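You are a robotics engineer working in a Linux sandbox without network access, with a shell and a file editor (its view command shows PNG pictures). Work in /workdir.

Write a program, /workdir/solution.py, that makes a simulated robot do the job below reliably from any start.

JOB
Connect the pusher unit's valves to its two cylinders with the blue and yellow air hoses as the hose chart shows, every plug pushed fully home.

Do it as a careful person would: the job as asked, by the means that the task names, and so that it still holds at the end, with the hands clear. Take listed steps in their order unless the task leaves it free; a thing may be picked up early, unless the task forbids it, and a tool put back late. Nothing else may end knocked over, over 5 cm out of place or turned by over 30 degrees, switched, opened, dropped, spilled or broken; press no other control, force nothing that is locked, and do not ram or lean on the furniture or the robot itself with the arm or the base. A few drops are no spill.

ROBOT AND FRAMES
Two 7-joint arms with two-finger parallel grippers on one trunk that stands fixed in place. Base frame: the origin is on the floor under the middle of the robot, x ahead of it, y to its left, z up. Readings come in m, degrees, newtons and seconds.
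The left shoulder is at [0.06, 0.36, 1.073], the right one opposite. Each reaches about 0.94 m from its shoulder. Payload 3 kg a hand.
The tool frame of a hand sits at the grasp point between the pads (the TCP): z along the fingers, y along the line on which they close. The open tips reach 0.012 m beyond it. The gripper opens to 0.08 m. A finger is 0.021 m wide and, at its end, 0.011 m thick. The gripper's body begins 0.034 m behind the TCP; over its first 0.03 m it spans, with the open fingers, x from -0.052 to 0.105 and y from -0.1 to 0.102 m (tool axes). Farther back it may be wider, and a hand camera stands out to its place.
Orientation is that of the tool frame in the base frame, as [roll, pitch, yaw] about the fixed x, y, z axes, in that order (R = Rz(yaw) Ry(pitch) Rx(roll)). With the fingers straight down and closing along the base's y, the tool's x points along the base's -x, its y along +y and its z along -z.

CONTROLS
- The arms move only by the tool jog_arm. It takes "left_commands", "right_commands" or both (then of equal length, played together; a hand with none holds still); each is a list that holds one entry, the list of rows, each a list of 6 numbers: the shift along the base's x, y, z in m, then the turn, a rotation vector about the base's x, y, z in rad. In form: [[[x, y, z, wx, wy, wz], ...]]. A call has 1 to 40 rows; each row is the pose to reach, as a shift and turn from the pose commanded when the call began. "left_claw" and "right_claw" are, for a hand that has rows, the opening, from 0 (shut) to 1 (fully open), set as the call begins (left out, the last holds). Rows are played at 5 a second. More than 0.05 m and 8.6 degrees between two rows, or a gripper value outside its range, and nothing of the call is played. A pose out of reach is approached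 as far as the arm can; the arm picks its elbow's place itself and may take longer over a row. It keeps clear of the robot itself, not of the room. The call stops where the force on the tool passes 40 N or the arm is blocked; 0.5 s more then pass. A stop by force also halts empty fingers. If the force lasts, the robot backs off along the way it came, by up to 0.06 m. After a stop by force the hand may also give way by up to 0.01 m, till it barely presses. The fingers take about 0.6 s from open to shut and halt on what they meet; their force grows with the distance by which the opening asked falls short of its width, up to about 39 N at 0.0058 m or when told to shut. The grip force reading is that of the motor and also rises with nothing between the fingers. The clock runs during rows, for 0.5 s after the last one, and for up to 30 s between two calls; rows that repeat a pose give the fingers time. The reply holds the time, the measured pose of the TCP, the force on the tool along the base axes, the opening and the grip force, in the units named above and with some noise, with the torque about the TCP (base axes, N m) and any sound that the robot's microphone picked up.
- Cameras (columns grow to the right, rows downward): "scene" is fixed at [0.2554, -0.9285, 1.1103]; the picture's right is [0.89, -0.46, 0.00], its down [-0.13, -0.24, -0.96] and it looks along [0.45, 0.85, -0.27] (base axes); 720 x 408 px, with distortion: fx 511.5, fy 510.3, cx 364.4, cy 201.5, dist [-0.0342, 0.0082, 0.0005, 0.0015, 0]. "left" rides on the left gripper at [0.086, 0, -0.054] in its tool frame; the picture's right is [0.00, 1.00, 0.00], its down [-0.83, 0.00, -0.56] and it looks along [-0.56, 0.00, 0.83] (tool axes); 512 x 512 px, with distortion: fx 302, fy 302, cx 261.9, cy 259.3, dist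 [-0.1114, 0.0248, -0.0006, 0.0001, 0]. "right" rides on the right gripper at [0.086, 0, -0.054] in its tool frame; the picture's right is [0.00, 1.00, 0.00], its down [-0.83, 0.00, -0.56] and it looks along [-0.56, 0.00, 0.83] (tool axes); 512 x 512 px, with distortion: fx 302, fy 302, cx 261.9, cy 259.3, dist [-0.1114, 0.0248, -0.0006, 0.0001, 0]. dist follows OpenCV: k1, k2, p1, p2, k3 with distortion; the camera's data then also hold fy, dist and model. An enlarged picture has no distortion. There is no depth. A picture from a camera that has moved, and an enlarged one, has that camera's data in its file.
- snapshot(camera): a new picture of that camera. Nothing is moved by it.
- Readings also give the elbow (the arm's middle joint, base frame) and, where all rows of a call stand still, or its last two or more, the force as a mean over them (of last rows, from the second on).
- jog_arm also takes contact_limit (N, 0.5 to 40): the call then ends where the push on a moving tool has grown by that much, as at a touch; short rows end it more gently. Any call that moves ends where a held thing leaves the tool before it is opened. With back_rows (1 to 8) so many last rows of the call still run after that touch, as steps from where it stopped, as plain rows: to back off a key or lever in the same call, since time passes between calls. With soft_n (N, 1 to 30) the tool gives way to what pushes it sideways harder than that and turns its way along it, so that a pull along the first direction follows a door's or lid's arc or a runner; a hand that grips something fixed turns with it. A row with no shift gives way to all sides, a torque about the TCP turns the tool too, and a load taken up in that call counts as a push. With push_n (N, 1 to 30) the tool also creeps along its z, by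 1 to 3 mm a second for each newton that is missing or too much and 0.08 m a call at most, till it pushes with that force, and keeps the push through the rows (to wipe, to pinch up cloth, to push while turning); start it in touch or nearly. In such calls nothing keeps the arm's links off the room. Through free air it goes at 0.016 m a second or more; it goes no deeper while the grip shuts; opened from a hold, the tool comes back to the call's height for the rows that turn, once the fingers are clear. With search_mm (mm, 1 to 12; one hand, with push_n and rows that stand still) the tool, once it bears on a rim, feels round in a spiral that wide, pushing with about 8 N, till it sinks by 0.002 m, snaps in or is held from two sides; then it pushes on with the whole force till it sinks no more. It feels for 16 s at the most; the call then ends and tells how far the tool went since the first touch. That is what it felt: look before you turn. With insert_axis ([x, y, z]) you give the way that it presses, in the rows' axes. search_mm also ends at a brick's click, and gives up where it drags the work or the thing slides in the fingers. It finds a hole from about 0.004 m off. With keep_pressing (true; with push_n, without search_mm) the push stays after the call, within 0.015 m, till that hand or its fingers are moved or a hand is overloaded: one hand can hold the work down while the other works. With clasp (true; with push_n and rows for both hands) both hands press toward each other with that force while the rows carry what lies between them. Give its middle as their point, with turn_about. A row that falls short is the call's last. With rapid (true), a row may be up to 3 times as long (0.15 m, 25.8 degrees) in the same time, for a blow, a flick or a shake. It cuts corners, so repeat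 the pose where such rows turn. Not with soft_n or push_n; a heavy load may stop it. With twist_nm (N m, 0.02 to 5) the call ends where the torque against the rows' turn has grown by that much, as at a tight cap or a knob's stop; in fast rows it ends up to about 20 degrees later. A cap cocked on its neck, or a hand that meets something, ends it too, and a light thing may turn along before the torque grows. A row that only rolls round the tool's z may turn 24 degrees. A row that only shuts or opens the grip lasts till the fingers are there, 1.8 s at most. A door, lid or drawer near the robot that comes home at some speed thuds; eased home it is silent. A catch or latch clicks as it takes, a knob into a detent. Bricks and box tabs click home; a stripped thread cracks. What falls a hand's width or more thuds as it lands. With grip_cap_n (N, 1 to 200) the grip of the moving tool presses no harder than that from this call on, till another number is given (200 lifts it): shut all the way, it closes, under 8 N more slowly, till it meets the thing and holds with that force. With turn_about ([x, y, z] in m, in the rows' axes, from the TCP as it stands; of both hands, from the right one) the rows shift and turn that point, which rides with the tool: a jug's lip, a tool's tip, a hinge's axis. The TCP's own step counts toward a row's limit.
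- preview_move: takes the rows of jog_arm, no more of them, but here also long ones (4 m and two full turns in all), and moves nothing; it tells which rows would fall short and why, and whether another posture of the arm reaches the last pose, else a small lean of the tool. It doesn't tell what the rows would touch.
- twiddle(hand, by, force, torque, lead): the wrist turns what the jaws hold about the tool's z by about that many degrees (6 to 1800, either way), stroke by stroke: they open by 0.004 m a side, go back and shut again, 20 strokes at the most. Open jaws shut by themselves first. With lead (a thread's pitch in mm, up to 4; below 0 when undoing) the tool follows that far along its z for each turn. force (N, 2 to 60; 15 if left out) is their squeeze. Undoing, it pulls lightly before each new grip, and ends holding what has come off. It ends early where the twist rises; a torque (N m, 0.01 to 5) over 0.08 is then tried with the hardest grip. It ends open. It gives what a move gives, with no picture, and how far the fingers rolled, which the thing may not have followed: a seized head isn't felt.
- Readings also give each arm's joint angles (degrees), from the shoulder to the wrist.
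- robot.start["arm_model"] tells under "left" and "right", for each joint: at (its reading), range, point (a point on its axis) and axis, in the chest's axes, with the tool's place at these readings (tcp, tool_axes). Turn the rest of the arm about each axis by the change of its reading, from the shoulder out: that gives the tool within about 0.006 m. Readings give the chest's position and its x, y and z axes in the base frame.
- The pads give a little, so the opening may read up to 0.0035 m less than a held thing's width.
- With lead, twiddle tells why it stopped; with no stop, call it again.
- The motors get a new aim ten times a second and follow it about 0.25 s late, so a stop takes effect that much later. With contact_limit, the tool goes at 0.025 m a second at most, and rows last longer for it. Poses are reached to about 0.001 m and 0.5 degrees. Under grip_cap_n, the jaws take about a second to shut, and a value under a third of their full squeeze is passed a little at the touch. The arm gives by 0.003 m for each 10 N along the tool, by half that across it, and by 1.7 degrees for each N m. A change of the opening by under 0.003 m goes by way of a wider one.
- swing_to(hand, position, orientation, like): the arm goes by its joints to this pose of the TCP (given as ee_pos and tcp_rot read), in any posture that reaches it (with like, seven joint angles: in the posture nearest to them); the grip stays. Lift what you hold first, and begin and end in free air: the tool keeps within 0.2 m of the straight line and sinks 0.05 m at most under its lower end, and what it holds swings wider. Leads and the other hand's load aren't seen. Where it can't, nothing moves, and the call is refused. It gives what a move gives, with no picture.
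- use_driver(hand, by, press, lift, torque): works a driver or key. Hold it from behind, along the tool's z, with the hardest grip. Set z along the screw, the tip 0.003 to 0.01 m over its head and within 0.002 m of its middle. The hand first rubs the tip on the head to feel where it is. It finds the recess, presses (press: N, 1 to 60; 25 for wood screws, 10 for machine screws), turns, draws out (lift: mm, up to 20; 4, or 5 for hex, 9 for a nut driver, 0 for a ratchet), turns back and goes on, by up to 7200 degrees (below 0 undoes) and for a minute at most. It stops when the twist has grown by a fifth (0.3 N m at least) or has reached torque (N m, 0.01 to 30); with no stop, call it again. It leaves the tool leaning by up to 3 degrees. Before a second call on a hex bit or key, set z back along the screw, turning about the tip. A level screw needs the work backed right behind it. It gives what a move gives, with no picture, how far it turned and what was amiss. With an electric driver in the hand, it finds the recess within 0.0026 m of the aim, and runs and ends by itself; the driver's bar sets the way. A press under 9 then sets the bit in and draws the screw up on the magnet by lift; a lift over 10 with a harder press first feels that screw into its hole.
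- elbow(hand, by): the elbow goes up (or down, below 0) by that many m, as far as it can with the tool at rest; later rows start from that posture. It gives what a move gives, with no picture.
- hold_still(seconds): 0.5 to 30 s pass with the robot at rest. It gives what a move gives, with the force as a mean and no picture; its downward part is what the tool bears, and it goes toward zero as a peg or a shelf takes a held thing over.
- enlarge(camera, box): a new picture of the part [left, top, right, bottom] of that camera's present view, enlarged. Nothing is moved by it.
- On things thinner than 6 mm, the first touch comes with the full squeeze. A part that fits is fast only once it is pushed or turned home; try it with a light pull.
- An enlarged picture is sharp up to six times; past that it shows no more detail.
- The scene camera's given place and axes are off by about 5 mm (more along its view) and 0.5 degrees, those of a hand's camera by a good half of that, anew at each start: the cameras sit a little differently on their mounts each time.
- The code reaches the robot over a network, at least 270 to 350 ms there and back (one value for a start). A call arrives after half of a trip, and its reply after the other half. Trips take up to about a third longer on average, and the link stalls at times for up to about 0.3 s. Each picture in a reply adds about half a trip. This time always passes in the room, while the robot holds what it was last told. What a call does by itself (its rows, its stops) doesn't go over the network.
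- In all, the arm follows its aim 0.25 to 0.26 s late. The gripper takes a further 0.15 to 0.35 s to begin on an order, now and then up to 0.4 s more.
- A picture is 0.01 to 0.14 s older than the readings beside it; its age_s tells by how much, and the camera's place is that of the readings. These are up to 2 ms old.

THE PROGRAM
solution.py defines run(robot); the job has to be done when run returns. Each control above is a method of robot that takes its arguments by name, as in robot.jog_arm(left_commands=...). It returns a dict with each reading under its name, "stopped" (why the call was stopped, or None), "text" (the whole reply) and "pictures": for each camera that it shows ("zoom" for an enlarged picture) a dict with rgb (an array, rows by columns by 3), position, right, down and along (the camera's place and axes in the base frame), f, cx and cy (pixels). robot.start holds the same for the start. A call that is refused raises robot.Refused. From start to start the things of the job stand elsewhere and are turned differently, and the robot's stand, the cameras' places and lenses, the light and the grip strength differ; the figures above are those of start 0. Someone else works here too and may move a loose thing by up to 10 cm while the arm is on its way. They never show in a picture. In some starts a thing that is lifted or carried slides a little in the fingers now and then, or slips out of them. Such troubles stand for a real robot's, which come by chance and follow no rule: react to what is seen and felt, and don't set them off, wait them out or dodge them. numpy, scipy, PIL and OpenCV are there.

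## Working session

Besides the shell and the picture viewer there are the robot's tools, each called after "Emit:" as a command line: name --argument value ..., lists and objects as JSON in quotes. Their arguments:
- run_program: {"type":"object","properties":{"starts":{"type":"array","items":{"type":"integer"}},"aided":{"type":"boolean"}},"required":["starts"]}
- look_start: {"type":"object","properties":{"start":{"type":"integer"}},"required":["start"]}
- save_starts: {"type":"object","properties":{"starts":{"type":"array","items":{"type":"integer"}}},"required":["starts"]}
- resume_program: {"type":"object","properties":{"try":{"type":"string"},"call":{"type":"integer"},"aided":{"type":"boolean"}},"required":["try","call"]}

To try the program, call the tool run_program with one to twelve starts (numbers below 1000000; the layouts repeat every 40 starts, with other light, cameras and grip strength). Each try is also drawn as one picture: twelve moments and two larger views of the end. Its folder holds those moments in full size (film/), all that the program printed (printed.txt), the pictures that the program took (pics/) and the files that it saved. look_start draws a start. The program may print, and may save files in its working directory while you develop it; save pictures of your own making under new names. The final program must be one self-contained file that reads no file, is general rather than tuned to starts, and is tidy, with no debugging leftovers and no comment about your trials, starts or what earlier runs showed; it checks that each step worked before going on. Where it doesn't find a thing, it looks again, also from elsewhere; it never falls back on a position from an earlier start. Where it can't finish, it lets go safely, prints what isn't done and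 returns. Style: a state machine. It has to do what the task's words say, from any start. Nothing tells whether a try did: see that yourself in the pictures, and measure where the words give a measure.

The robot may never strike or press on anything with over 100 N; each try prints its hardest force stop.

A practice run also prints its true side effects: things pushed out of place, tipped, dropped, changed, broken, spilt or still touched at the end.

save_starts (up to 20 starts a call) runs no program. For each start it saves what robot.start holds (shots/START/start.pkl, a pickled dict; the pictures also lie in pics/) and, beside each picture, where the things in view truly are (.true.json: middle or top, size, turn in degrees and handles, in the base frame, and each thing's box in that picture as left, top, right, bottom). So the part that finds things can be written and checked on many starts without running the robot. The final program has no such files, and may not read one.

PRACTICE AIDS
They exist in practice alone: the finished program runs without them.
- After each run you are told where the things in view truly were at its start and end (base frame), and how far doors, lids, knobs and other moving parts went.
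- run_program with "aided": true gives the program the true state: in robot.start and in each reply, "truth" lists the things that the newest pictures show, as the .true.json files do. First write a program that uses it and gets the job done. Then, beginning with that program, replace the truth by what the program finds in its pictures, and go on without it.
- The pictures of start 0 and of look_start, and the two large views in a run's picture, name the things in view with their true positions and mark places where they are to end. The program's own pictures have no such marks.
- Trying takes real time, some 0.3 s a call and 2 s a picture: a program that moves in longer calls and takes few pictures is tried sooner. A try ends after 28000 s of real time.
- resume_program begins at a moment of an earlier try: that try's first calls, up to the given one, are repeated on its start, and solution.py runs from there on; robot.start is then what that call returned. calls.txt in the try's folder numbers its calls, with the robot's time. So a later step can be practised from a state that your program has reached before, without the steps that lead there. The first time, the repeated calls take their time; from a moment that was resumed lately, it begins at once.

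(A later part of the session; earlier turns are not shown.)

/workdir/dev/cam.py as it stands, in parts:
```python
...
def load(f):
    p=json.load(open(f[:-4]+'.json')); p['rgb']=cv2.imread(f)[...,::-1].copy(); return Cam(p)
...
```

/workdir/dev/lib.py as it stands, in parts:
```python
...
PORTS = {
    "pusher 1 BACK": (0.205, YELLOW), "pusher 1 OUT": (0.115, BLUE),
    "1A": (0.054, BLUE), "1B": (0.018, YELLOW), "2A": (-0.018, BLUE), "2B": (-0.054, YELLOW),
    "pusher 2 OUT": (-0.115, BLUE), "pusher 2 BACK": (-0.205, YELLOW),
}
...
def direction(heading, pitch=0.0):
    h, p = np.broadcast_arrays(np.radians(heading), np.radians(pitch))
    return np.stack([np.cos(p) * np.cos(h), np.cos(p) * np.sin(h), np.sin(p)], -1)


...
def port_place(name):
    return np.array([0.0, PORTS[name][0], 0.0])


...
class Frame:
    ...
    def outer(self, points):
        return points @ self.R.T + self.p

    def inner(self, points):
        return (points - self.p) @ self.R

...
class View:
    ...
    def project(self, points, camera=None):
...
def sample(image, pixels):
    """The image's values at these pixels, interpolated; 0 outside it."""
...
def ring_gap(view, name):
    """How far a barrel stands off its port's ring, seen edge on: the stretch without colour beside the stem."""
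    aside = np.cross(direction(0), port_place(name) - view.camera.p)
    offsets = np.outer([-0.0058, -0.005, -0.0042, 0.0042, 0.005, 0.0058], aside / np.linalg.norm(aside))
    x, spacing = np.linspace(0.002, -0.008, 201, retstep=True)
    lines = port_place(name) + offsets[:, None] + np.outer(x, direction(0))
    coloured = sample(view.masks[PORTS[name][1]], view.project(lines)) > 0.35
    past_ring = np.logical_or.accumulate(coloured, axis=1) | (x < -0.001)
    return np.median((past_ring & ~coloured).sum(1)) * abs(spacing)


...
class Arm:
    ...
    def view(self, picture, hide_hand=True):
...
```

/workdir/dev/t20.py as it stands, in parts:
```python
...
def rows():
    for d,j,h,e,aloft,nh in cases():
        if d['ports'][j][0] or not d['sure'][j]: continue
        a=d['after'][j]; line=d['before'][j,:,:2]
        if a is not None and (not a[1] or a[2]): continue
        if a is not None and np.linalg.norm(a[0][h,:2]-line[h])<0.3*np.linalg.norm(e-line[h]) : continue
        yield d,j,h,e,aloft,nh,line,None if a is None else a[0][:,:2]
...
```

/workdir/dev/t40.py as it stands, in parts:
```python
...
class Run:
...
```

Emit:
run_program --starts '[137,138,139,140,141,142,143,144,145,146,147,148]'

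```text
start 137: the program ran to its end; ended at 1071 s after 331 calls; force stops 0; side effects: none; picture: runs/054_start137/film.png
truly, at the start (base frame, m): blue air hose middle [0.594, -0.208, 0.745]; blue hose plug middle [0.573, -0.018, 0.747], turned -178.0 degrees; blue hose plug middle [0.635, -0.395, 0.747], turned 13.0 degrees; yellow air hose middle [0.607, -0.215, 0.743]; yellow hose plug middle [0.613, -0.024, 0.747], turned 4.0 degrees; yellow hose plug middle [0.566, -0.401, 0.747], turned 163.0 degrees; blue air hose middle [0.64, -0.116, 0.743]; blue hose plug middle [0.621, 0.075, 0.747], turned -173.0 degrees; blue hose plug middle [0.658, -0.307, 0.747], turned 6.0 degrees; yellow air hose middle [0.707, -0.178, 0.743]; yellow hose plug middle [0.693, 0.014, 0.747], turned -175.0 degrees; yellow hose plug middle [0.723, -0.369, 0.747], turned 5.0 degrees; guide pillar middle [0.7, 0.275, 0.784], turned 0.0 degrees; bronze filter middle [0.705, -0.57, 0.757], turned 0.0 degrees; guide pillar middle [0.75, 0.275, 0.784], turned 0.0 degrees; bronze filter middle [0.755, -0.57, 0.757], turned 0.0 degrees
truly, at the end (base frame, m): blue air hose middle [0.688, -0.196, 0.758]; blue hose plug middle [0.787, -0.148, 0.776], turned -90.0 degrees; blue hose plug middle [0.787, -0.245, 0.776], turned -89.0 degrees; yellow air hose middle [0.69, -0.257, 0.761]; yellow hose plug middle [0.787, -0.335, 0.776], turned 89.0 degrees; yellow hose plug middle [0.787, -0.184, 0.776], turned 91.0 degrees; blue air hose middle [0.687, -0.047, 0.758]; blue hose plug middle [0.787, -0.076, 0.776], turned 90.0 degrees; blue hose plug middle [0.787, -0.015, 0.776], turned 91.0 degrees; yellow air hose middle [0.696, -0.019, 0.757]; yellow hose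 plug middle [0.787, 0.075, 0.776], turned -90.0 degrees; yellow hose plug middle [0.787, -0.112, 0.776], turned -90.0 degrees
Done: 1A to pusher 1 OUT.
Done: 1B to pusher 1 BACK.
Done: 2A to pusher 2 OUT.
Done: 2B to pusher 2 BACK.

start 138: the program ran to its end; ended at 1126 s after 345 calls; force stops 0; side effects: none; picture: runs/054_start138/film.png
truly, at the start (base frame, m): blue air hose middle [0.585, -0.063, 0.743]; blue hose plug middle [0.599, 0.129, 0.747], turned 176.0 degrees; blue hose plug middle [0.573, -0.254, 0.747], turned -4.0 degrees; yellow air hose middle [0.767, -0.15, 0.743]; yellow hose plug middle [0.772, 0.042, 0.747], turned 179.0 degrees; yellow hose plug middle [0.764, -0.342, 0.747], turned -1.0 degrees; blue air hose middle [0.675, -0.215, 0.743]; blue hose plug middle [0.676, -0.023, 0.747], turned -180.0 degrees; blue hose plug middle [0.676, -0.407, 0.747], turned 0.0 degrees; yellow air hose middle [0.746, -0.258, 0.743]; yellow hose plug middle [0.728, -0.067, 0.747], turned -174.0 degrees; yellow hose plug middle [0.766, -0.449, 0.747], turned 6.0 degrees; guide pillar middle [0.7, 0.225, 0.784], turned 0.0 degrees; guide pillar middle [0.75, 0.225, 0.784], turned 0.0 degrees; guide pillar middle [0.8, 0.225, 0.784], turned 0.0 degrees; cavity insert middle [0.62, 0.315, 0.752], turned 6.0 degrees
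truly, at the end (base frame, m): blue air hose middle [0.689, -0.248, 0.757]; blue hose plug middle [0.787, -0.198, 0.776], turned 90.0 degrees; blue hose plug middle [0.787, -0.295, 0.776], turned 95.0 degrees; yellow air hose middle [0.695, -0.07, 0.761]; yellow hose plug middle [0.787, -0.162, 0.776], turned -90.0 degrees; yellow hose plug middle [0.787, 0.025, 0.776], turned -95.0 degrees; blue air hose middle [0.688, -0.092, 0.756]; blue hose plug middle [0.787, -0.126, 0.776], turned -90.0 degrees; blue hose plug middle [0.787, -0.065, 0.776], turned 119.0 degrees; yellow air hose middle [0.692, -0.311, 0.763]; yellow hose plug middle [0.787, -0.234, 0.776], turned 90.0 degrees; yellow hose plug middle [0.787, -0.385, 0.776], turned 90.0 degrees
Done: 1A to pusher 1 OUT.
Done: 1B to pusher 1 BACK.
Done: 2A to pusher 2 OUT.
Done: 2B to pusher 2 BACK.

start 139: the program ran to its end; ended at 1175 s after 360 calls; force stops 0; side effects: none; picture: runs/054_start139/film.png
truly, at the start (base frame, m): blue air hose middle [0.731, -0.048, 0.745]; blue hose plug middle [0.675, 0.135, 0.747], turned -160.0 degrees; blue hose plug middle [0.774, -0.235, 0.747], turned 10.0 degrees; yellow air hose middle [0.618, -0.08, 0.743]; yellow hose plug middle [0.619, 0.112, 0.747], turned -180.0 degrees; yellow hose plug middle [0.62, -0.272, 0.747], turned 0.0 degrees; blue air hose middle [0.708, -0.079, 0.743]; blue hose plug middle [0.767, 0.103, 0.747], turned -19.0 degrees; blue hose plug middle [0.652, -0.263, 0.747], turned 165.0 degrees; yellow air hose middle [0.673, -0.058, 0.745]; yellow hose plug middle [0.659, 0.131, 0.747], turned -3.0 degrees; yellow hose plug middle [0.738, -0.235, 0.747], turned -137.0 degrees; bronze filter middle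 [0.705, -0.57, 0.757], turned 0.0 degrees; guide pillar middle [0.7, 0.275, 0.784], turned 0.0 degrees; guide pillar middle [0.75, 0.275, 0.784], turned 0.0 degrees; bronze filter middle [0.755, -0.57, 0.757], turned 0.0 degrees
truly, at the end (base frame, m): blue air hose middle [0.688, -0.194, 0.757]; blue hose plug middle [0.787, -0.148, 0.776], turned -88.0 degrees; blue hose plug middle [0.787, -0.245, 0.775], turned -93.0 degrees; yellow air hose middle [0.697, -0.019, 0.757]; yellow hose plug middle [0.787, -0.112, 0.776], turned -91.0 degrees; yellow hose plug middle [0.787, 0.075, 0.776], turned -91.0 degrees; blue air hose middle [0.687, -0.046, 0.758]; blue hose plug middle [0.787, -0.015, 0.776], turned -89.0 degrees; blue hose plug middle [0.787, -0.076, 0.776], turned 92.0 degrees; yellow air hose middle [0.693, -0.261, 0.758]; yellow hose plug middle [0.787, -0.184, 0.776], turned 90.0 degrees; yellow hose plug middle [0.787, -0.335, 0.776], turned 91.0 degrees
Done: 1A to pusher 1 OUT.
Done: 1B to pusher 1 BACK.
Done: 2A to pusher 2 OUT.
Done: 2B to pusher 2 BACK.

start 140: the program ran to its end; ended at 1001 s after 312 calls; force stops 0; side effects: none; picture: runs/054_start140/film.png
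truly, at the start (base frame, m): blue air hose middle [0.601, -0.059, 0.743]; blue hose plug middle [0.612, 0.133, 0.747], turned 177.0 degrees; blue hose plug middle [0.592, -0.25, 0.747], turned -3.0 degrees; yellow air hose middle [0.613, -0.189, 0.743]; yellow hose plug middle [0.627, 0.002, 0.747], turned 176.0 degrees; yellow hose plug middle [0.602, -0.381, 0.747], turned -4.0 degrees; blue air hose middle [0.746, -0.269, 0.743]; blue hose plug middle [0.73, -0.077, 0.747], turned -175.0 degrees; blue hose plug middle [0.763, -0.46, 0.747], turned 5.0 degrees; yellow air hose middle [0.744, -0.135, 0.743]; yellow hose plug middle [0.73, 0.056, 0.747], turned -176.0 degrees; yellow hose plug middle [0.76, -0.327, 0.747], turned 5.0 degrees
truly, at the end (base frame, m): blue air hose middle [0.688, -0.245, 0.757]; blue hose plug middle [0.787, -0.198, 0.776], turned 89.0 degrees; blue hose plug middle [0.787, -0.295, 0.776], turned -98.0 degrees; yellow air hose middle [0.696, -0.07, 0.757]; yellow hose plug middle [0.787, -0.162, 0.776], turned -57.0 degrees; yellow hose plug middle [0.787, 0.025, 0.776], turned 91.0 degrees; blue air hose middle [0.687, -0.099, 0.757]; blue hose plug middle [0.787, -0.065, 0.775], turned -83.0 degrees; blue hose plug middle [0.787, -0.126, 0.776], turned 92.0 degrees; yellow air hose middle [0.692, -0.311, 0.758]; yellow hose plug middle [0.787, -0.234, 0.776], turned -89.0 degrees; yellow hose plug middle [0.787, -0.385, 0.776], turned -90.0 degrees
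Done: 1A to pusher 1 OUT.
Done: 1B to pusher 1 BACK.
Done: 2A to pusher 2 OUT.
Done: 2B to pusher 2 BACK.

start 141: the program ran to its end; ended at 1493 s after 490 calls; force stops 0; side effects: none; picture: runs/054_start141/film.png
truly, at the start (base frame, m): blue air hose middle [0.582, -0.146, 0.743]; blue hose plug middle [0.597, 0.045, 0.747], turned 176.0 degrees; blue hose plug middle [0.57, -0.338, 0.747], turned -4.0 degrees; yellow air hose middle [0.652, -0.286, 0.743]; yellow hose plug middle [0.634, -0.095, 0.747], turned -174.0 degrees; yellow hose plug middle [0.672, -0.477, 0.747], turned 6.0 degrees; blue air hose middle [0.735, -0.113, 0.743]; blue hose plug middle [0.74, 0.079, 0.747], turned 179.0 degrees; blue hose plug middle [0.733, -0.305, 0.747], turned -1.0 degrees; yellow air hose middle [0.696, -0.225, 0.743]; yellow hose plug middle [0.717, -0.035, 0.747], turned 174.0 degrees; yellow hose plug middle [0.678, -0.417, 0.747], turned -6.0 degrees; guide pillar middle [0.7, 0.225, 0.784], turned 0.0 degrees; guide pillar middle [0.75, 0.225, 0.784], turned 0.0 degrees; cavity insert middle [0.62, 0.315, 0.752], turned 6.0 degrees; guide pillar middle [0.8, 0.225, 0.784], turned 0.0 degrees
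truly, at the end (base frame, m): blue air hose middle [0.688, -0.246, 0.757]; blue hose plug middle [0.787, -0.295, 0.776], turned 89.0 degrees; blue hose plug middle [0.787, -0.198, 0.776], turned 90.0 degrees; yellow air hose middle [0.691, -0.307, 0.762]; yellow hose plug middle [0.787, -0.385, 0.776], turned 96.0 degrees; yellow hose plug middle [0.787, -0.234, 0.776], turned -95.0 degrees; blue air hose middle [0.688, -0.085, 0.757]; blue hose plug middle [0.787, -0.126, 0.776], turned 83.0 degrees; blue hose plug middle [0.787, -0.065, 0.776], turned 89.0 degrees; yellow air hose middle [0.695, -0.07, 0.761]; yellow hose plug middle [0.787, -0.162, 0.776], turned 89.0 degrees; yellow hose plug middle [0.787, 0.025, 0.776], turned 92.0 degrees
Done: 1A to pusher 1 OUT.
Done: 1B to pusher 1 BACK.
Done: 2A to pusher 2 OUT.
Plugged in, but not confirmed: the hose from 2B to pusher 2 BACK.

start 142: the program ran to its end; ended at 935 s after 286 calls; force stops 0; side effects: none; picture: runs/054_start142/film.png
truly, at the start (base frame, m): blue air hose middle [0.575, -0.198, 0.743]; blue hose plug middle [0.578, -0.006, 0.747], turned 179.0 degrees; blue hose plug middle [0.573, -0.39, 0.747], turned -1.0 degrees; yellow air hose middle [0.712, -0.083, 0.743]; yellow hose plug middle [0.663, 0.103, 0.747], turned -165.0 degrees; yellow hose plug middle [0.762, -0.268, 0.747], turned 14.0 degrees; blue air hose middle [0.645, -0.262, 0.743]; blue hose plug middle [0.679, -0.073, 0.747], turned 170.0 degrees; blue hose plug middle [0.613, -0.451, 0.747], turned -10.0 degrees; yellow air hose middle [0.721, -0.278, 0.744]; yellow hose plug middle [0.736, -0.087, 0.747], turned -169.0 degrees; yellow hose plug middle [0.714, -0.47, 0.747], turned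 -2.0 degrees; bronze filter middle [0.705, -0.62, 0.757], turned 0.0 degrees; guide pillar middle [0.7, 0.225, 0.784], turned 0.0 degrees; bronze filter middle [0.755, -0.62, 0.757], turned 0.0 degrees; guide pillar middle [0.75, 0.225, 0.784], turned 0.0 degrees
truly, at the end (base frame, m): blue air hose middle [0.688, -0.096, 0.757]; blue hose plug middle [0.787, -0.065, 0.776], turned -94.0 degrees; blue hose plug middle [0.787, -0.126, 0.776], turned 91.0 degrees; yellow air hose middle [0.695, -0.07, 0.761]; yellow hose plug middle [0.787, -0.162, 0.776], turned -86.0 degrees; yellow hose plug middle [0.787, 0.025, 0.776], turned 98.0 degrees; blue air hose middle [0.688, -0.247, 0.757]; blue hose plug middle [0.787, -0.295, 0.776], turned 90.0 degrees; blue hose plug middle [0.787, -0.198, 0.776], turned 90.0 degrees; yellow air hose middle [0.691, -0.308, 0.763]; yellow hose plug middle [0.787, -0.385, 0.775], turned -90.0 degrees; yellow hose plug middle [0.787, -0.234, 0.776], turned -89.0 degrees
Done: 1A to pusher 1 OUT.
Done: 1B to pusher 1 BACK.
Done: 2A to pusher 2 OUT.
Done: 2B to pusher 2 BACK.

start 143: the program ran to its end; ended at 1196 s after 361 calls; force stops 0; side effects: none; picture: runs/054_start143/film.png
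truly, at the start (base frame, m): blue air hose middle [0.708, -0.093, 0.744]; blue hose plug middle [0.661, 0.093, 0.747], turned -169.0 degrees; blue hose plug middle [0.766, -0.276, 0.747], turned 1.0 degrees; yellow air hose middle [0.651, -0.258, 0.743]; yellow hose plug middle [0.638, -0.067, 0.747], turned -176.0 degrees; yellow hose plug middle [0.665, -0.45, 0.747], turned 4.0 degrees; blue air hose middle [0.761, -0.255, 0.744]; blue hose plug middle [0.785, -0.066, 0.747], turned 168.0 degrees; blue hose plug middle [0.773, -0.446, 0.747], turned 7.0 degrees; yellow air hose middle [0.701, -0.073, 0.746]; yellow hose plug middle [0.737, 0.115, 0.747], turned -15.0 degrees; yellow hose plug middle [0.668, -0.262, 0.747], turned 171.0 degrees; guide pillar middle [0.7, 0.225, 0.784], turned 0.0 degrees; guide pillar middle [0.75, 0.225, 0.784], turned 0.0 degrees; guide pillar middle [0.8, 0.225, 0.784], turned 0.0 degrees; cavity insert middle [0.62, 0.315, 0.752], turned 6.0 degrees
truly, at the end (base frame, m): blue air hose middle [0.689, -0.248, 0.758]; blue hose plug middle [0.787, -0.198, 0.776], turned 90.0 degrees; blue hose plug middle [0.787, -0.295, 0.776], turned 90.0 degrees; yellow air hose middle [0.694, -0.07, 0.762]; yellow hose plug middle [0.787, 0.025, 0.776], turned -90.0 degrees; yellow hose plug middle [0.787, -0.162, 0.776], turned -91.0 degrees; blue air hose middle [0.688, -0.097, 0.756]; blue hose plug middle [0.787, -0.126, 0.776], turned -88.0 degrees; blue hose plug middle [0.787, -0.065, 0.776], turned 96.0 degrees; yellow air hose middle [0.692, -0.31, 0.757]; yellow hose plug middle [0.787, -0.385, 0.776], turned -88.0 degrees; yellow hose plug middle [0.787, -0.234, 0.776], turned -90.0 degrees
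Done: 1A to pusher 1 OUT.
Done: 1B to pusher 1 BACK.
Done: 2A to pusher 2 OUT.
Done: 2B to pusher 2 BACK.

start 144: the program ran to its end; ended at 1169 s after 347 calls; force stops 0; side effects: none; picture: runs/054_start144/film.png
truly, at the start (base frame, m): blue air hose middle [0.607, -0.074, 0.743]; blue hose plug middle [0.632, 0.117, 0.747], turned 173.0 degrees; blue hose plug middle [0.585, -0.264, 0.747], turned -7.0 degrees; yellow air hose middle [0.689, -0.269, 0.745]; yellow hose plug middle [0.764, -0.092, 0.747], turned 165.0 degrees; yellow hose plug middle [0.621, -0.448, 0.747], turned -20.0 degrees; blue air hose middle [0.675, -0.2, 0.745]; blue hose plug middle [0.67, -0.008, 0.747], turned -2.0 degrees; blue hose plug middle [0.681, -0.392, 0.747], turned -175.0 degrees; yellow air hose middle [0.718, -0.177, 0.743]; yellow hose plug middle [0.735, 0.014, 0.747], turned 172.0 degrees; yellow hose plug middle [0.705, -0.369, 0.747], turned -6.0 degrees; guide pillar middle [0.7, 0.225, 0.784], turned 0.0 degrees; cavity insert middle [0.62, 0.315, 0.752], turned 6.0 degrees; guide pillar middle [0.75, 0.225, 0.784], turned 0.0 degrees; guide pillar middle [0.8, 0.225, 0.784], turned 0.0 degrees
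truly, at the end (base frame, m): blue air hose middle [0.688, -0.098, 0.756]; blue hose plug middle [0.787, -0.065, 0.776], turned -85.0 degrees; blue hose plug middle [0.787, -0.126, 0.776], turned 91.0 degrees; yellow air hose middle [0.691, -0.307, 0.76]; yellow hose plug middle [0.787, -0.385, 0.775], turned -82.0 degrees; yellow hose plug middle [0.787, -0.234, 0.776], turned -90.0 degrees; blue air hose middle [0.689, -0.246, 0.757]; blue hose plug middle [0.787, -0.198, 0.776], turned 90.0 degrees; blue hose plug middle [0.787, -0.295, 0.776], turned 91.0 degrees; yellow air hose middle [0.695, -0.07, 0.762]; yellow hose plug middle [0.787, 0.025, 0.776], turned -90.0 degrees; yellow hose plug middle [0.787, -0.162, 0.776], turned -90.0 degrees
Done: 1A to pusher 1 OUT.
Done: 1B to pusher 1 BACK.
Done: 2A to pusher 2 OUT.
Done: 2B to pusher 2 BACK.

start 145: the program ran to its end; ended at 1087 s after 330 calls; force stops 0; side effects: none; picture: runs/054_start145/film.png
truly, at the start (base frame, m): blue air hose middle [0.643, -0.068, 0.743]; blue hose plug middle [0.693, 0.118, 0.747], turned 166.0 degrees; blue hose plug middle [0.596, -0.254, 0.747], turned -13.0 degrees; yellow air hose middle [0.653, -0.248, 0.747]; yellow hose plug middle [0.619, -0.059, 0.747], turned 9.0 degrees; yellow hose plug middle [0.678, -0.438, 0.747], turned -171.0 degrees; blue air hose middle [0.656, -0.259, 0.744]; blue hose plug middle [0.677, -0.068, 0.747], turned -2.0 degrees; blue hose plug middle [0.616, -0.446, 0.747], turned 169.0 degrees; yellow air hose middle [0.741, -0.186, 0.743]; yellow hose plug middle [0.741, 0.006, 0.747], turned -180.0 degrees; yellow hose plug middle [0.742, -0.378, 0.747], turned 0.0 degrees; guide pillar middle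 [0.7, 0.225, 0.784], turned 0.0 degrees
truly, at the end (base frame, m): blue air hose middle [0.688, -0.095, 0.756]; blue hose plug middle [0.787, -0.065, 0.776], turned 78.0 degrees; blue hose plug middle [0.787, -0.126, 0.776], turned 91.0 degrees; yellow air hose middle [0.693, -0.309, 0.758]; yellow hose plug middle [0.787, -0.385, 0.776], turned -89.0 degrees; yellow hose plug middle [0.787, -0.234, 0.776], turned -90.0 degrees; blue air hose middle [0.688, -0.247, 0.759]; blue hose plug middle [0.787, -0.295, 0.776], turned 91.0 degrees; blue hose plug middle [0.787, -0.198, 0.776], turned 90.0 degrees; yellow air hose middle [0.695, -0.071, 0.761]; yellow hose plug middle [0.787, -0.162, 0.776], turned -86.0 degrees; yellow hose plug middle [0.787, 0.025, 0.775], turned 106.0 degrees
Done: 1A to pusher 1 OUT.
Done: 1B to pusher 1 BACK.
Done: 2A to pusher 2 OUT.
Done: 2B to pusher 2 BACK.

start 146: the program ran to its end; ended at 922 s after 293 calls; force stops 0; side effects: none; picture: runs/054_start146/film.png
truly, at the start (base frame, m): blue air hose middle [0.585, -0.153, 0.743]; blue hose plug middle [0.581, 0.038, 0.747], turned -179.0 degrees; blue hose plug middle [0.591, -0.345, 0.747], turned 2.0 degrees; yellow air hose middle [0.648, -0.294, 0.743]; yellow hose plug middle [0.647, -0.102, 0.747], turned -179.0 degrees; yellow hose plug middle [0.651, -0.486, 0.747], turned 1.0 degrees; blue air hose middle [0.675, -0.078, 0.743]; blue hose plug middle [0.69, 0.113, 0.747], turned 176.0 degrees; blue hose plug middle [0.662, -0.27, 0.747], turned -4.0 degrees; yellow air hose middle [0.731, -0.116, 0.743]; yellow hose plug middle [0.731, 0.076, 0.747], turned -180.0 degrees; yellow hose plug middle [0.733, -0.308, 0.747], turned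 0.0 degrees; guide pillar middle [0.7, 0.225, 0.784], turned 0.0 degrees; guide pillar middle [0.75, 0.225, 0.784], turned 0.0 degrees; guide pillar middle [0.8, 0.225, 0.784], turned 0.0 degrees; cavity insert middle [0.62, 0.315, 0.752], turned 6.0 degrees
truly, at the end (base frame, m): blue air hose middle [0.688, -0.244, 0.758]; blue hose plug middle [0.787, -0.295, 0.776], turned 90.0 degrees; blue hose plug middle [0.787, -0.198, 0.776], turned 90.0 degrees; yellow air hose middle [0.692, -0.31, 0.758]; yellow hose plug middle [0.787, -0.385, 0.776], turned -89.0 degrees; yellow hose plug middle [0.787, -0.234, 0.776], turned -90.0 degrees; blue air hose middle [0.688, -0.093, 0.757]; blue hose plug middle [0.787, -0.126, 0.776], turned -89.0 degrees; blue hose plug middle [0.787, -0.065, 0.776], turned -92.0 degrees; yellow air hose middle [0.695, -0.07, 0.761]; yellow hose plug middle [0.787, -0.162, 0.776], turned -90.0 degrees; yellow hose plug middle [0.787, 0.025, 0.775], turned -99.0 degrees
Done: 1A to pusher 1 OUT.
Done: 1B to pusher 1 BACK.
Done: 2A to pusher 2 OUT.
Done: 2B to pusher 2 BACK.

start 147: the program ran to its end; ended at 949 s after 285 calls; force stops 0; side effects: none; picture: runs/054_start147/film.png
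truly, at the start (base frame, m): blue air hose middle [0.612, -0.064, 0.743]; blue hose plug middle [0.633, 0.126, 0.747], turned 174.0 degrees; blue hose plug middle [0.592, -0.255, 0.747], turned -6.0 degrees; yellow air hose middle [0.607, -0.262, 0.743]; yellow hose plug middle [0.627, -0.071, 0.747], turned 174.0 degrees; yellow hose plug middle [0.589, -0.453, 0.747], turned -6.0 degrees; blue air hose middle [0.708, -0.252, 0.743]; blue hose plug middle [0.756, -0.066, 0.747], turned 168.0 degrees; blue hose plug middle [0.662, -0.438, 0.747], turned -12.0 degrees; yellow air hose middle [0.709, -0.11, 0.745]; yellow hose plug middle [0.71, 0.081, 0.747], turned 179.0 degrees; yellow hose plug middle [0.734, -0.3, 0.747], turned 12.0 degrees
truly, at the end (base frame, m): blue air hose middle [0.687, -0.096, 0.757]; blue hose plug middle [0.787, -0.065, 0.776], turned -89.0 degrees; blue hose plug middle [0.787, -0.126, 0.776], turned 93.0 degrees; yellow air hose middle [0.692, -0.312, 0.757]; yellow hose plug middle [0.787, -0.385, 0.776], turned 90.0 degrees; yellow hose plug middle [0.787, -0.234, 0.776], turned 94.0 degrees; blue air hose middle [0.689, -0.244, 0.757]; blue hose plug middle [0.787, -0.295, 0.775], turned -86.0 degrees; blue hose plug middle [0.787, -0.198, 0.776], turned -91.0 degrees; yellow air hose middle [0.694, -0.069, 0.763]; yellow hose plug middle [0.787, -0.162, 0.776], turned 90.0 degrees; yellow hose plug middle [0.787, 0.025, 0.776], turned 90.0 degrees
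Done: 1A to pusher 1 OUT.
Done: 1B to pusher 1 BACK.
Done: 2A to pusher 2 OUT.
Done: 2B to pusher 2 BACK.

start 148: the program ran to its end; ended at 1036 s after 309 calls; force stops 0; side effects: none; picture: runs/054_start148/film.png
truly, at the start (base frame, m): blue air hose middle [0.587, -0.222, 0.743]; blue hose plug middle [0.597, -0.03, 0.747], turned 177.0 degrees; blue hose plug middle [0.58, -0.414, 0.747], turned -3.0 degrees; yellow air hose middle [0.727, -0.02, 0.745]; yellow hose plug middle [0.772, 0.166, 0.747], turned -12.0 degrees; yellow hose plug middle [0.662, -0.2, 0.747], turned 161.0 degrees; blue air hose middle [0.706, -0.035, 0.743]; blue hose plug middle [0.655, 0.15, 0.747], turned -168.0 degrees; blue hose plug middle [0.786, -0.208, 0.747], turned 29.0 degrees; yellow air hose middle [0.658, -0.08, 0.743]; yellow hose plug middle [0.613, 0.105, 0.747], turned -174.0 degrees; yellow hose plug middle [0.75, -0.245, 0.747], turned 39.0 degrees; guide pillar middle [0.7, 0.275, 0.784], turned 0.0 degrees; bronze filter middle [0.705, -0.57, 0.757], turned 0.0 degrees; guide pillar middle [0.75, 0.275, 0.784], turned 0.0 degrees; bronze filter middle [0.755, -0.57, 0.757], turned 0.0 degrees
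truly, at the end (base frame, m): blue air hose middle [0.688, -0.195, 0.757]; blue hose plug middle [0.787, -0.148, 0.776], turned 91.0 degrees; blue hose plug middle [0.787, -0.245, 0.776], turned -93.0 degrees; yellow air hose middle [0.696, -0.019, 0.759]; yellow hose plug middle [0.787, 0.075, 0.776], turned -90.0 degrees; yellow hose plug middle [0.787, -0.112, 0.776], turned -90.0 degrees; blue air hose middle [0.687, -0.047, 0.757]; blue hose plug middle [0.787, -0.076, 0.776], turned -88.0 degrees; blue hose plug middle [0.787, -0.015, 0.775], turned -118.0 degrees; yellow air hose middle [0.691, -0.26, 0.761]; yellow hose plug middle [0.787, -0.184, 0.776], turned 90.0 degrees; yellow hose plug middle [0.787, -0.335, 0.776], turned -98.0 degrees
Done: 1A to pusher 1 OUT.
Done: 1B to pusher 1 BACK.
Done: 2A to pusher 2 OUT.
Done: 2B to pusher 2 BACK.
```

```bash
cd /workdir; md5sum solution.py solution_final_b.py dev/lib.py runs/054_start141/solution.py; cat > dev/t42.py <<'E'
import sys; sys.path.insert(0,'/workdir/dev')
from t40 import *
def checks(run):
    R=Run(run); out=[]; k=0
    names=sorted(PORTS,key=PORTS.get)
    for i,f in enumerate(R.fs):
        if 'zoom' not in f: continue
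        d=json.load(open(f[:-4]+'.json')); p=R.work.inner(np.array(d['position']))
        if p[0]>-0.02 and p[2]>0.13 and abs(d['right'][0])>0.8:
            out.append((names[k%8],R.view(i),f)); k+=1
    return out
if __name__=='__main__':
    for run in sys.argv[1:]:
        print(run[-8:],' '.join('%.2f'%(1000*ring_gap(v,n))+(' |' if j%8==7 else '') for j,(n,v,f) in enumerate(checks(run))))
E
python dev/t42.py runs/054_start1*; python - <<'E'
import sys; sys.path.insert(0,'/workdir/dev')
from t42 import *
C=checks('runs/054_start141'); rows=[]
for n in ('pusher 2 BACK','2B'):
    rows.append(np.hstack([cv2.resize(v.rgb,(340,340),interpolation=cv2.INTER_AREA) for m,v,f in C if m==n]))
cv2.imwrite('dev/m.png',np.vstack(rows)[:,:,::-1])
E
```

```text
f1709cdfec09feeea4c4663e770e5cc5  solution.py
f1709cdfec09feeea4c4663e770e5cc5  solution_final_b.py
f1709cdfec09feeea4c4663e770e5cc5  dev/lib.py
f1709cdfec09feeea4c4663e770e5cc5  runs/054_start141/solution.py
start137 0.00 0.00 0.00 0.00 0.00 0.00 0.00 0.00 |
start138 0.00 0.00 0.00 0.00 0.00 0.00 0.00 0.00 |
start139 0.00 0.00 0.00 0.00 0.00 0.00 0.00 0.00 |
start140 0.00 0.00 0.00 0.00 0.00 0.00 0.00 0.00 |
start141 0.85 0.00 0.00 0.00 0.00 0.00 0.00 0.00 | 0.82 0.00 0.00 0.00 0.00 0.00 0.00 0.00 | 0.75 0.00 0.00 0.00 0.00 0.00 0.00 0.00 | 1.10 0.00 0.00 0.00 0.00 0.00 0.00 0.08 |
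start142 0.00 0.00 0.00 0.00 0.00 0.00 0.00 0.00 |
start143 0.00 0.00 0.00 0.00 0.00 0.00 0.00 0.00 |
start144 0.00 0.00 0.00 0.00 0.00 0.00 0.00 0.00 |
start145 0.00 0.00 0.00 0.00 0.00 0.00 0.08 0.00 |
start146 0.00 0.00 0.00 0.00 0.00 0.00 0.00 0.00 |
start147 0.00 0.15 0.00 0.00 0.00 0.00 0.00 0.00 |
start148 0.00 0.00 0.00 0.00 0.00 0.00 0.00 0.00 |
```

View /workdir/dev/m.png

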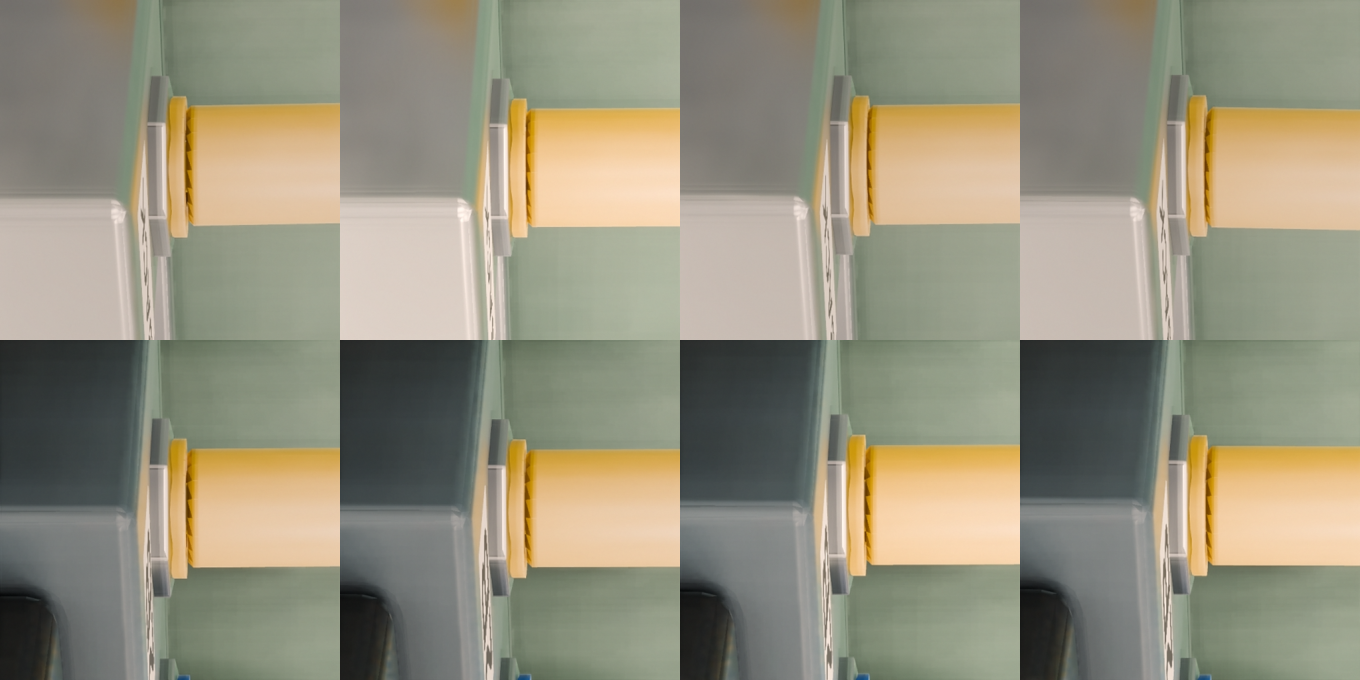

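```bash
cd /workdir; python - <<'E'
import sys; sys.path.insert(0,'/workdir/dev')
from t42 import *
C=checks('runs/054_start141'); name,view,f=C[0]
aside = np.cross(direction(0), port_place(name) - view.camera.p)
offsets = np.outer([-0.0058, -0.005, -0.0042, 0.0042, 0.005, 0.0058], aside / np.linalg.norm(aside))
x=np.linspace(0.003,-0.008,23)
lines = port_place(name) + offsets[:, None] + np.outer(x, direction(0))
np.set_printoptions(linewidth=220,precision=2,suppress=True)
print(1000*x); print(sample(view.masks[1], view.project(lines)))
E
```

```text
[ 3.   2.5  2.   1.5  1.   0.5  0.  -0.5 -1.  -1.5 -2.  -2.5 -3.  -3.5 -4.  -4.5 -5.  -5.5 -6.  -6.5 -7.  -7.5 -8. ]
[[0.   0.   0.   0.73 1.   1.   1.   1.   1.   1.   1.   1.   1.   1.   1.   1.   1.   1.   1.   1.   1.   1.   1.  ]
 [0.   0.   0.   0.93 1.   1.   1.   0.98 1.   1.   1.   1.   1.   1.   1.   1.   1.   1.   1.   1.   1.   1.   1.  ]
 [0.   0.   0.   0.82 1.   1.   1.   1.   1.   1.   1.   1.   1.   1.   1.   1.   1.   1.   1.   1.   0.99 0.99 0.98]
 [0.   0.   0.   0.65 1.   0.88 0.6  0.6  1.   1.   0.71 0.38 0.36 0.36 0.35 0.35 0.33 0.33 0.32 0.31 0.29 0.29 0.29]
 [0.   0.   0.   0.57 1.   0.94 0.63 0.56 1.   1.   0.71 0.4  0.38 0.37 0.37 0.39 0.39 0.36 0.37 0.33 0.32 0.33 0.32]
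 [0.   0.   0.   0.59 1.   0.97 0.65 0.53 1.   1.   0.67 0.39 0.39 0.39 0.39 0.39 0.38 0.35 0.36 0.36 0.34 0.32 0.34]]
```

```bash
cd /workdir; python - <<'E'
def sub(f,a,b):
    s=open(f).read(); assert s.count(a)==1,(f,a,s.count(a)); open(f,'w').write(s.replace(a,b))
F='src/b2_hoses.py'
sub(F,'''    """How far a barrel stands off its port's ring, seen edge on: the stretch without colour beside the stem."""
''','''    """How far a barrel stands off its port's ring, seen edge on: the stretch without colour beside the stem.
    It has to show on both sides, since a highlight may bleach one of them."""
''')
sub(F,'view.project(lines)) > 0.35\n','view.project(lines)) > 0.25\n')
sub(F,'''    return np.median((past_ring & ~coloured).sum(1)) * abs(spacing)
''','''    bare = (past_ring & ~coloured).sum(1) * abs(spacing)
    return min(np.median(bare[:3]), np.median(bare[3:]))
''')
E
bash dev/build.sh; awk 'length>120' dev/lib.py; python dev/t42.py runs/052_start1* runs/054_start1*; for r in runs/052_start1*; do tail -1 $r/printed.txt | grep -o -E '( [0-9]\.[0-9]{2}){8} reseat'; done
```

```text
start129 0.00 0.00 0.00 6.35 0.00 1.50 0.00 0.70 | 0.00 0.00 0.00 0.00 0.00 0.00 0.00 0.00 |
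start132 0.00 0.95 0.00 0.00 4.85 1.55 0.00 0.00 | 0.00 0.00 0.00 0.00 0.00 0.00 0.00 0.00 |
start133 0.00 0.00 5.85 1.35 0.00 0.00 0.95 0.00 | 0.00 0.00 0.00 0.00 0.00 0.00 0.00 0.00 |
start134 0.00 1.05 1.45 0.00 5.35 0.00 0.00 0.00 | 0.00 0.00 0.00 0.00 0.00 0.00 0.00 0.00 |
start135 0.00 0.00 0.00 0.55 1.60 6.30 0.00 0.00 | 0.00 0.00 0.00 0.00 0.00 0.00 0.00 0.00 |
start136 0.00 1.55 0.00 0.00 0.00 2.95 0.00 1.65 | 0.00 0.00 0.00 0.00 0.00 0.00 0.00 0.00 |
start137 0.00 0.00 0.00 0.00 0.00 0.00 0.00 0.00 |
start138 0.00 0.00 0.00 0.00 0.00 0.00 0.00 0.00 |
start139 0.00 0.00 0.00 0.00 0.00 0.00 0.00 0.00 |
start140 0.00 0.00 0.00 0.00 0.00 0.00 0.00 0.00 |
start141 0.00 0.00 0.00 0.00 0.00 0.00 0.00 0.00 | 0.00 0.00 0.00 0.00 0.00 0.00 0.00 0.00 | 0.00 0.00 0.00 0.00 0.00 0.00 0.00 0.00 | 0.00 0.00 0.00 0.00 0.00 0.00 0.00 0.00 |
start142 0.00 0.00 0.00 0.00 0.00 0.00 0.00 0.00 |
start143 0.00 0.00 0.00 0.00 0.00 0.00 0.00 0.00 |
start144 0.00 0.00 0.00 0.00 0.00 0.00 0.00 0.00 |
start145 0.00 0.00 0.00 0.00 0.00 0.00 0.00 0.00 |
start146 0.00 0.00 0.00 0.00 0.00 0.00 0.00 0.00 |
start147 0.00 0.00 0.00 0.00 0.00 0.00 0.00 0.00 |
start148 0.00 0.00 0.00 0.00 0.00 0.00 0.00 0.00 |
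 0.00 0.00 0.00 6.55 0.00 1.55 0.00 0.75 reseat
 0.00 1.03 0.00 0.00 4.93 1.60 0.00 0.00 reseat
 0.00 0.00 6.05 1.50 0.00 0.00 1.05 0.00 reseat
 0.00 1.13 1.60 0.00 5.50 0.00 0.00 0.00 reseat
 0.00 0.00 0.00 0.62 1.70 6.48 0.05 0.00 reseat
 0.00 1.68 0.00 0.00 0.00 3.08 0.00 1.65 reseat
```

```bash
cd /workdir; cp dev/lib.py solution.py; cp solution.py solution_final_c.py; rm -rf src_final; cp -r src src_final; python -c "import solution"; diff solution_final_b.py solution.py; md5sum solution.py
```

```text
440c440,441
<     """How far a barrel stands off its port's ring, seen edge on: the stretch without colour beside the stem."""
---
>     """How far a barrel stands off its port's ring, seen edge on: the stretch without colour beside the stem.
>     It has to show on both sides, since a highlight may bleach one of them."""
445c446
<     coloured = sample(view.masks[PORTS[name][1]], view.project(lines)) > 0.35
---
>     coloured = sample(view.masks[PORTS[name][1]], view.project(lines)) > 0.25
447c448,449
<     return np.median((past_ring & ~coloured).sum(1)) * abs(spacing)
---
>     bare = (past_ring & ~coloured).sum(1) * abs(spacing)
>     return min(np.median(bare[:3]), np.median(bare[3:]))
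38f5fa2e02aed224020baad554a9c444  solution.py
```

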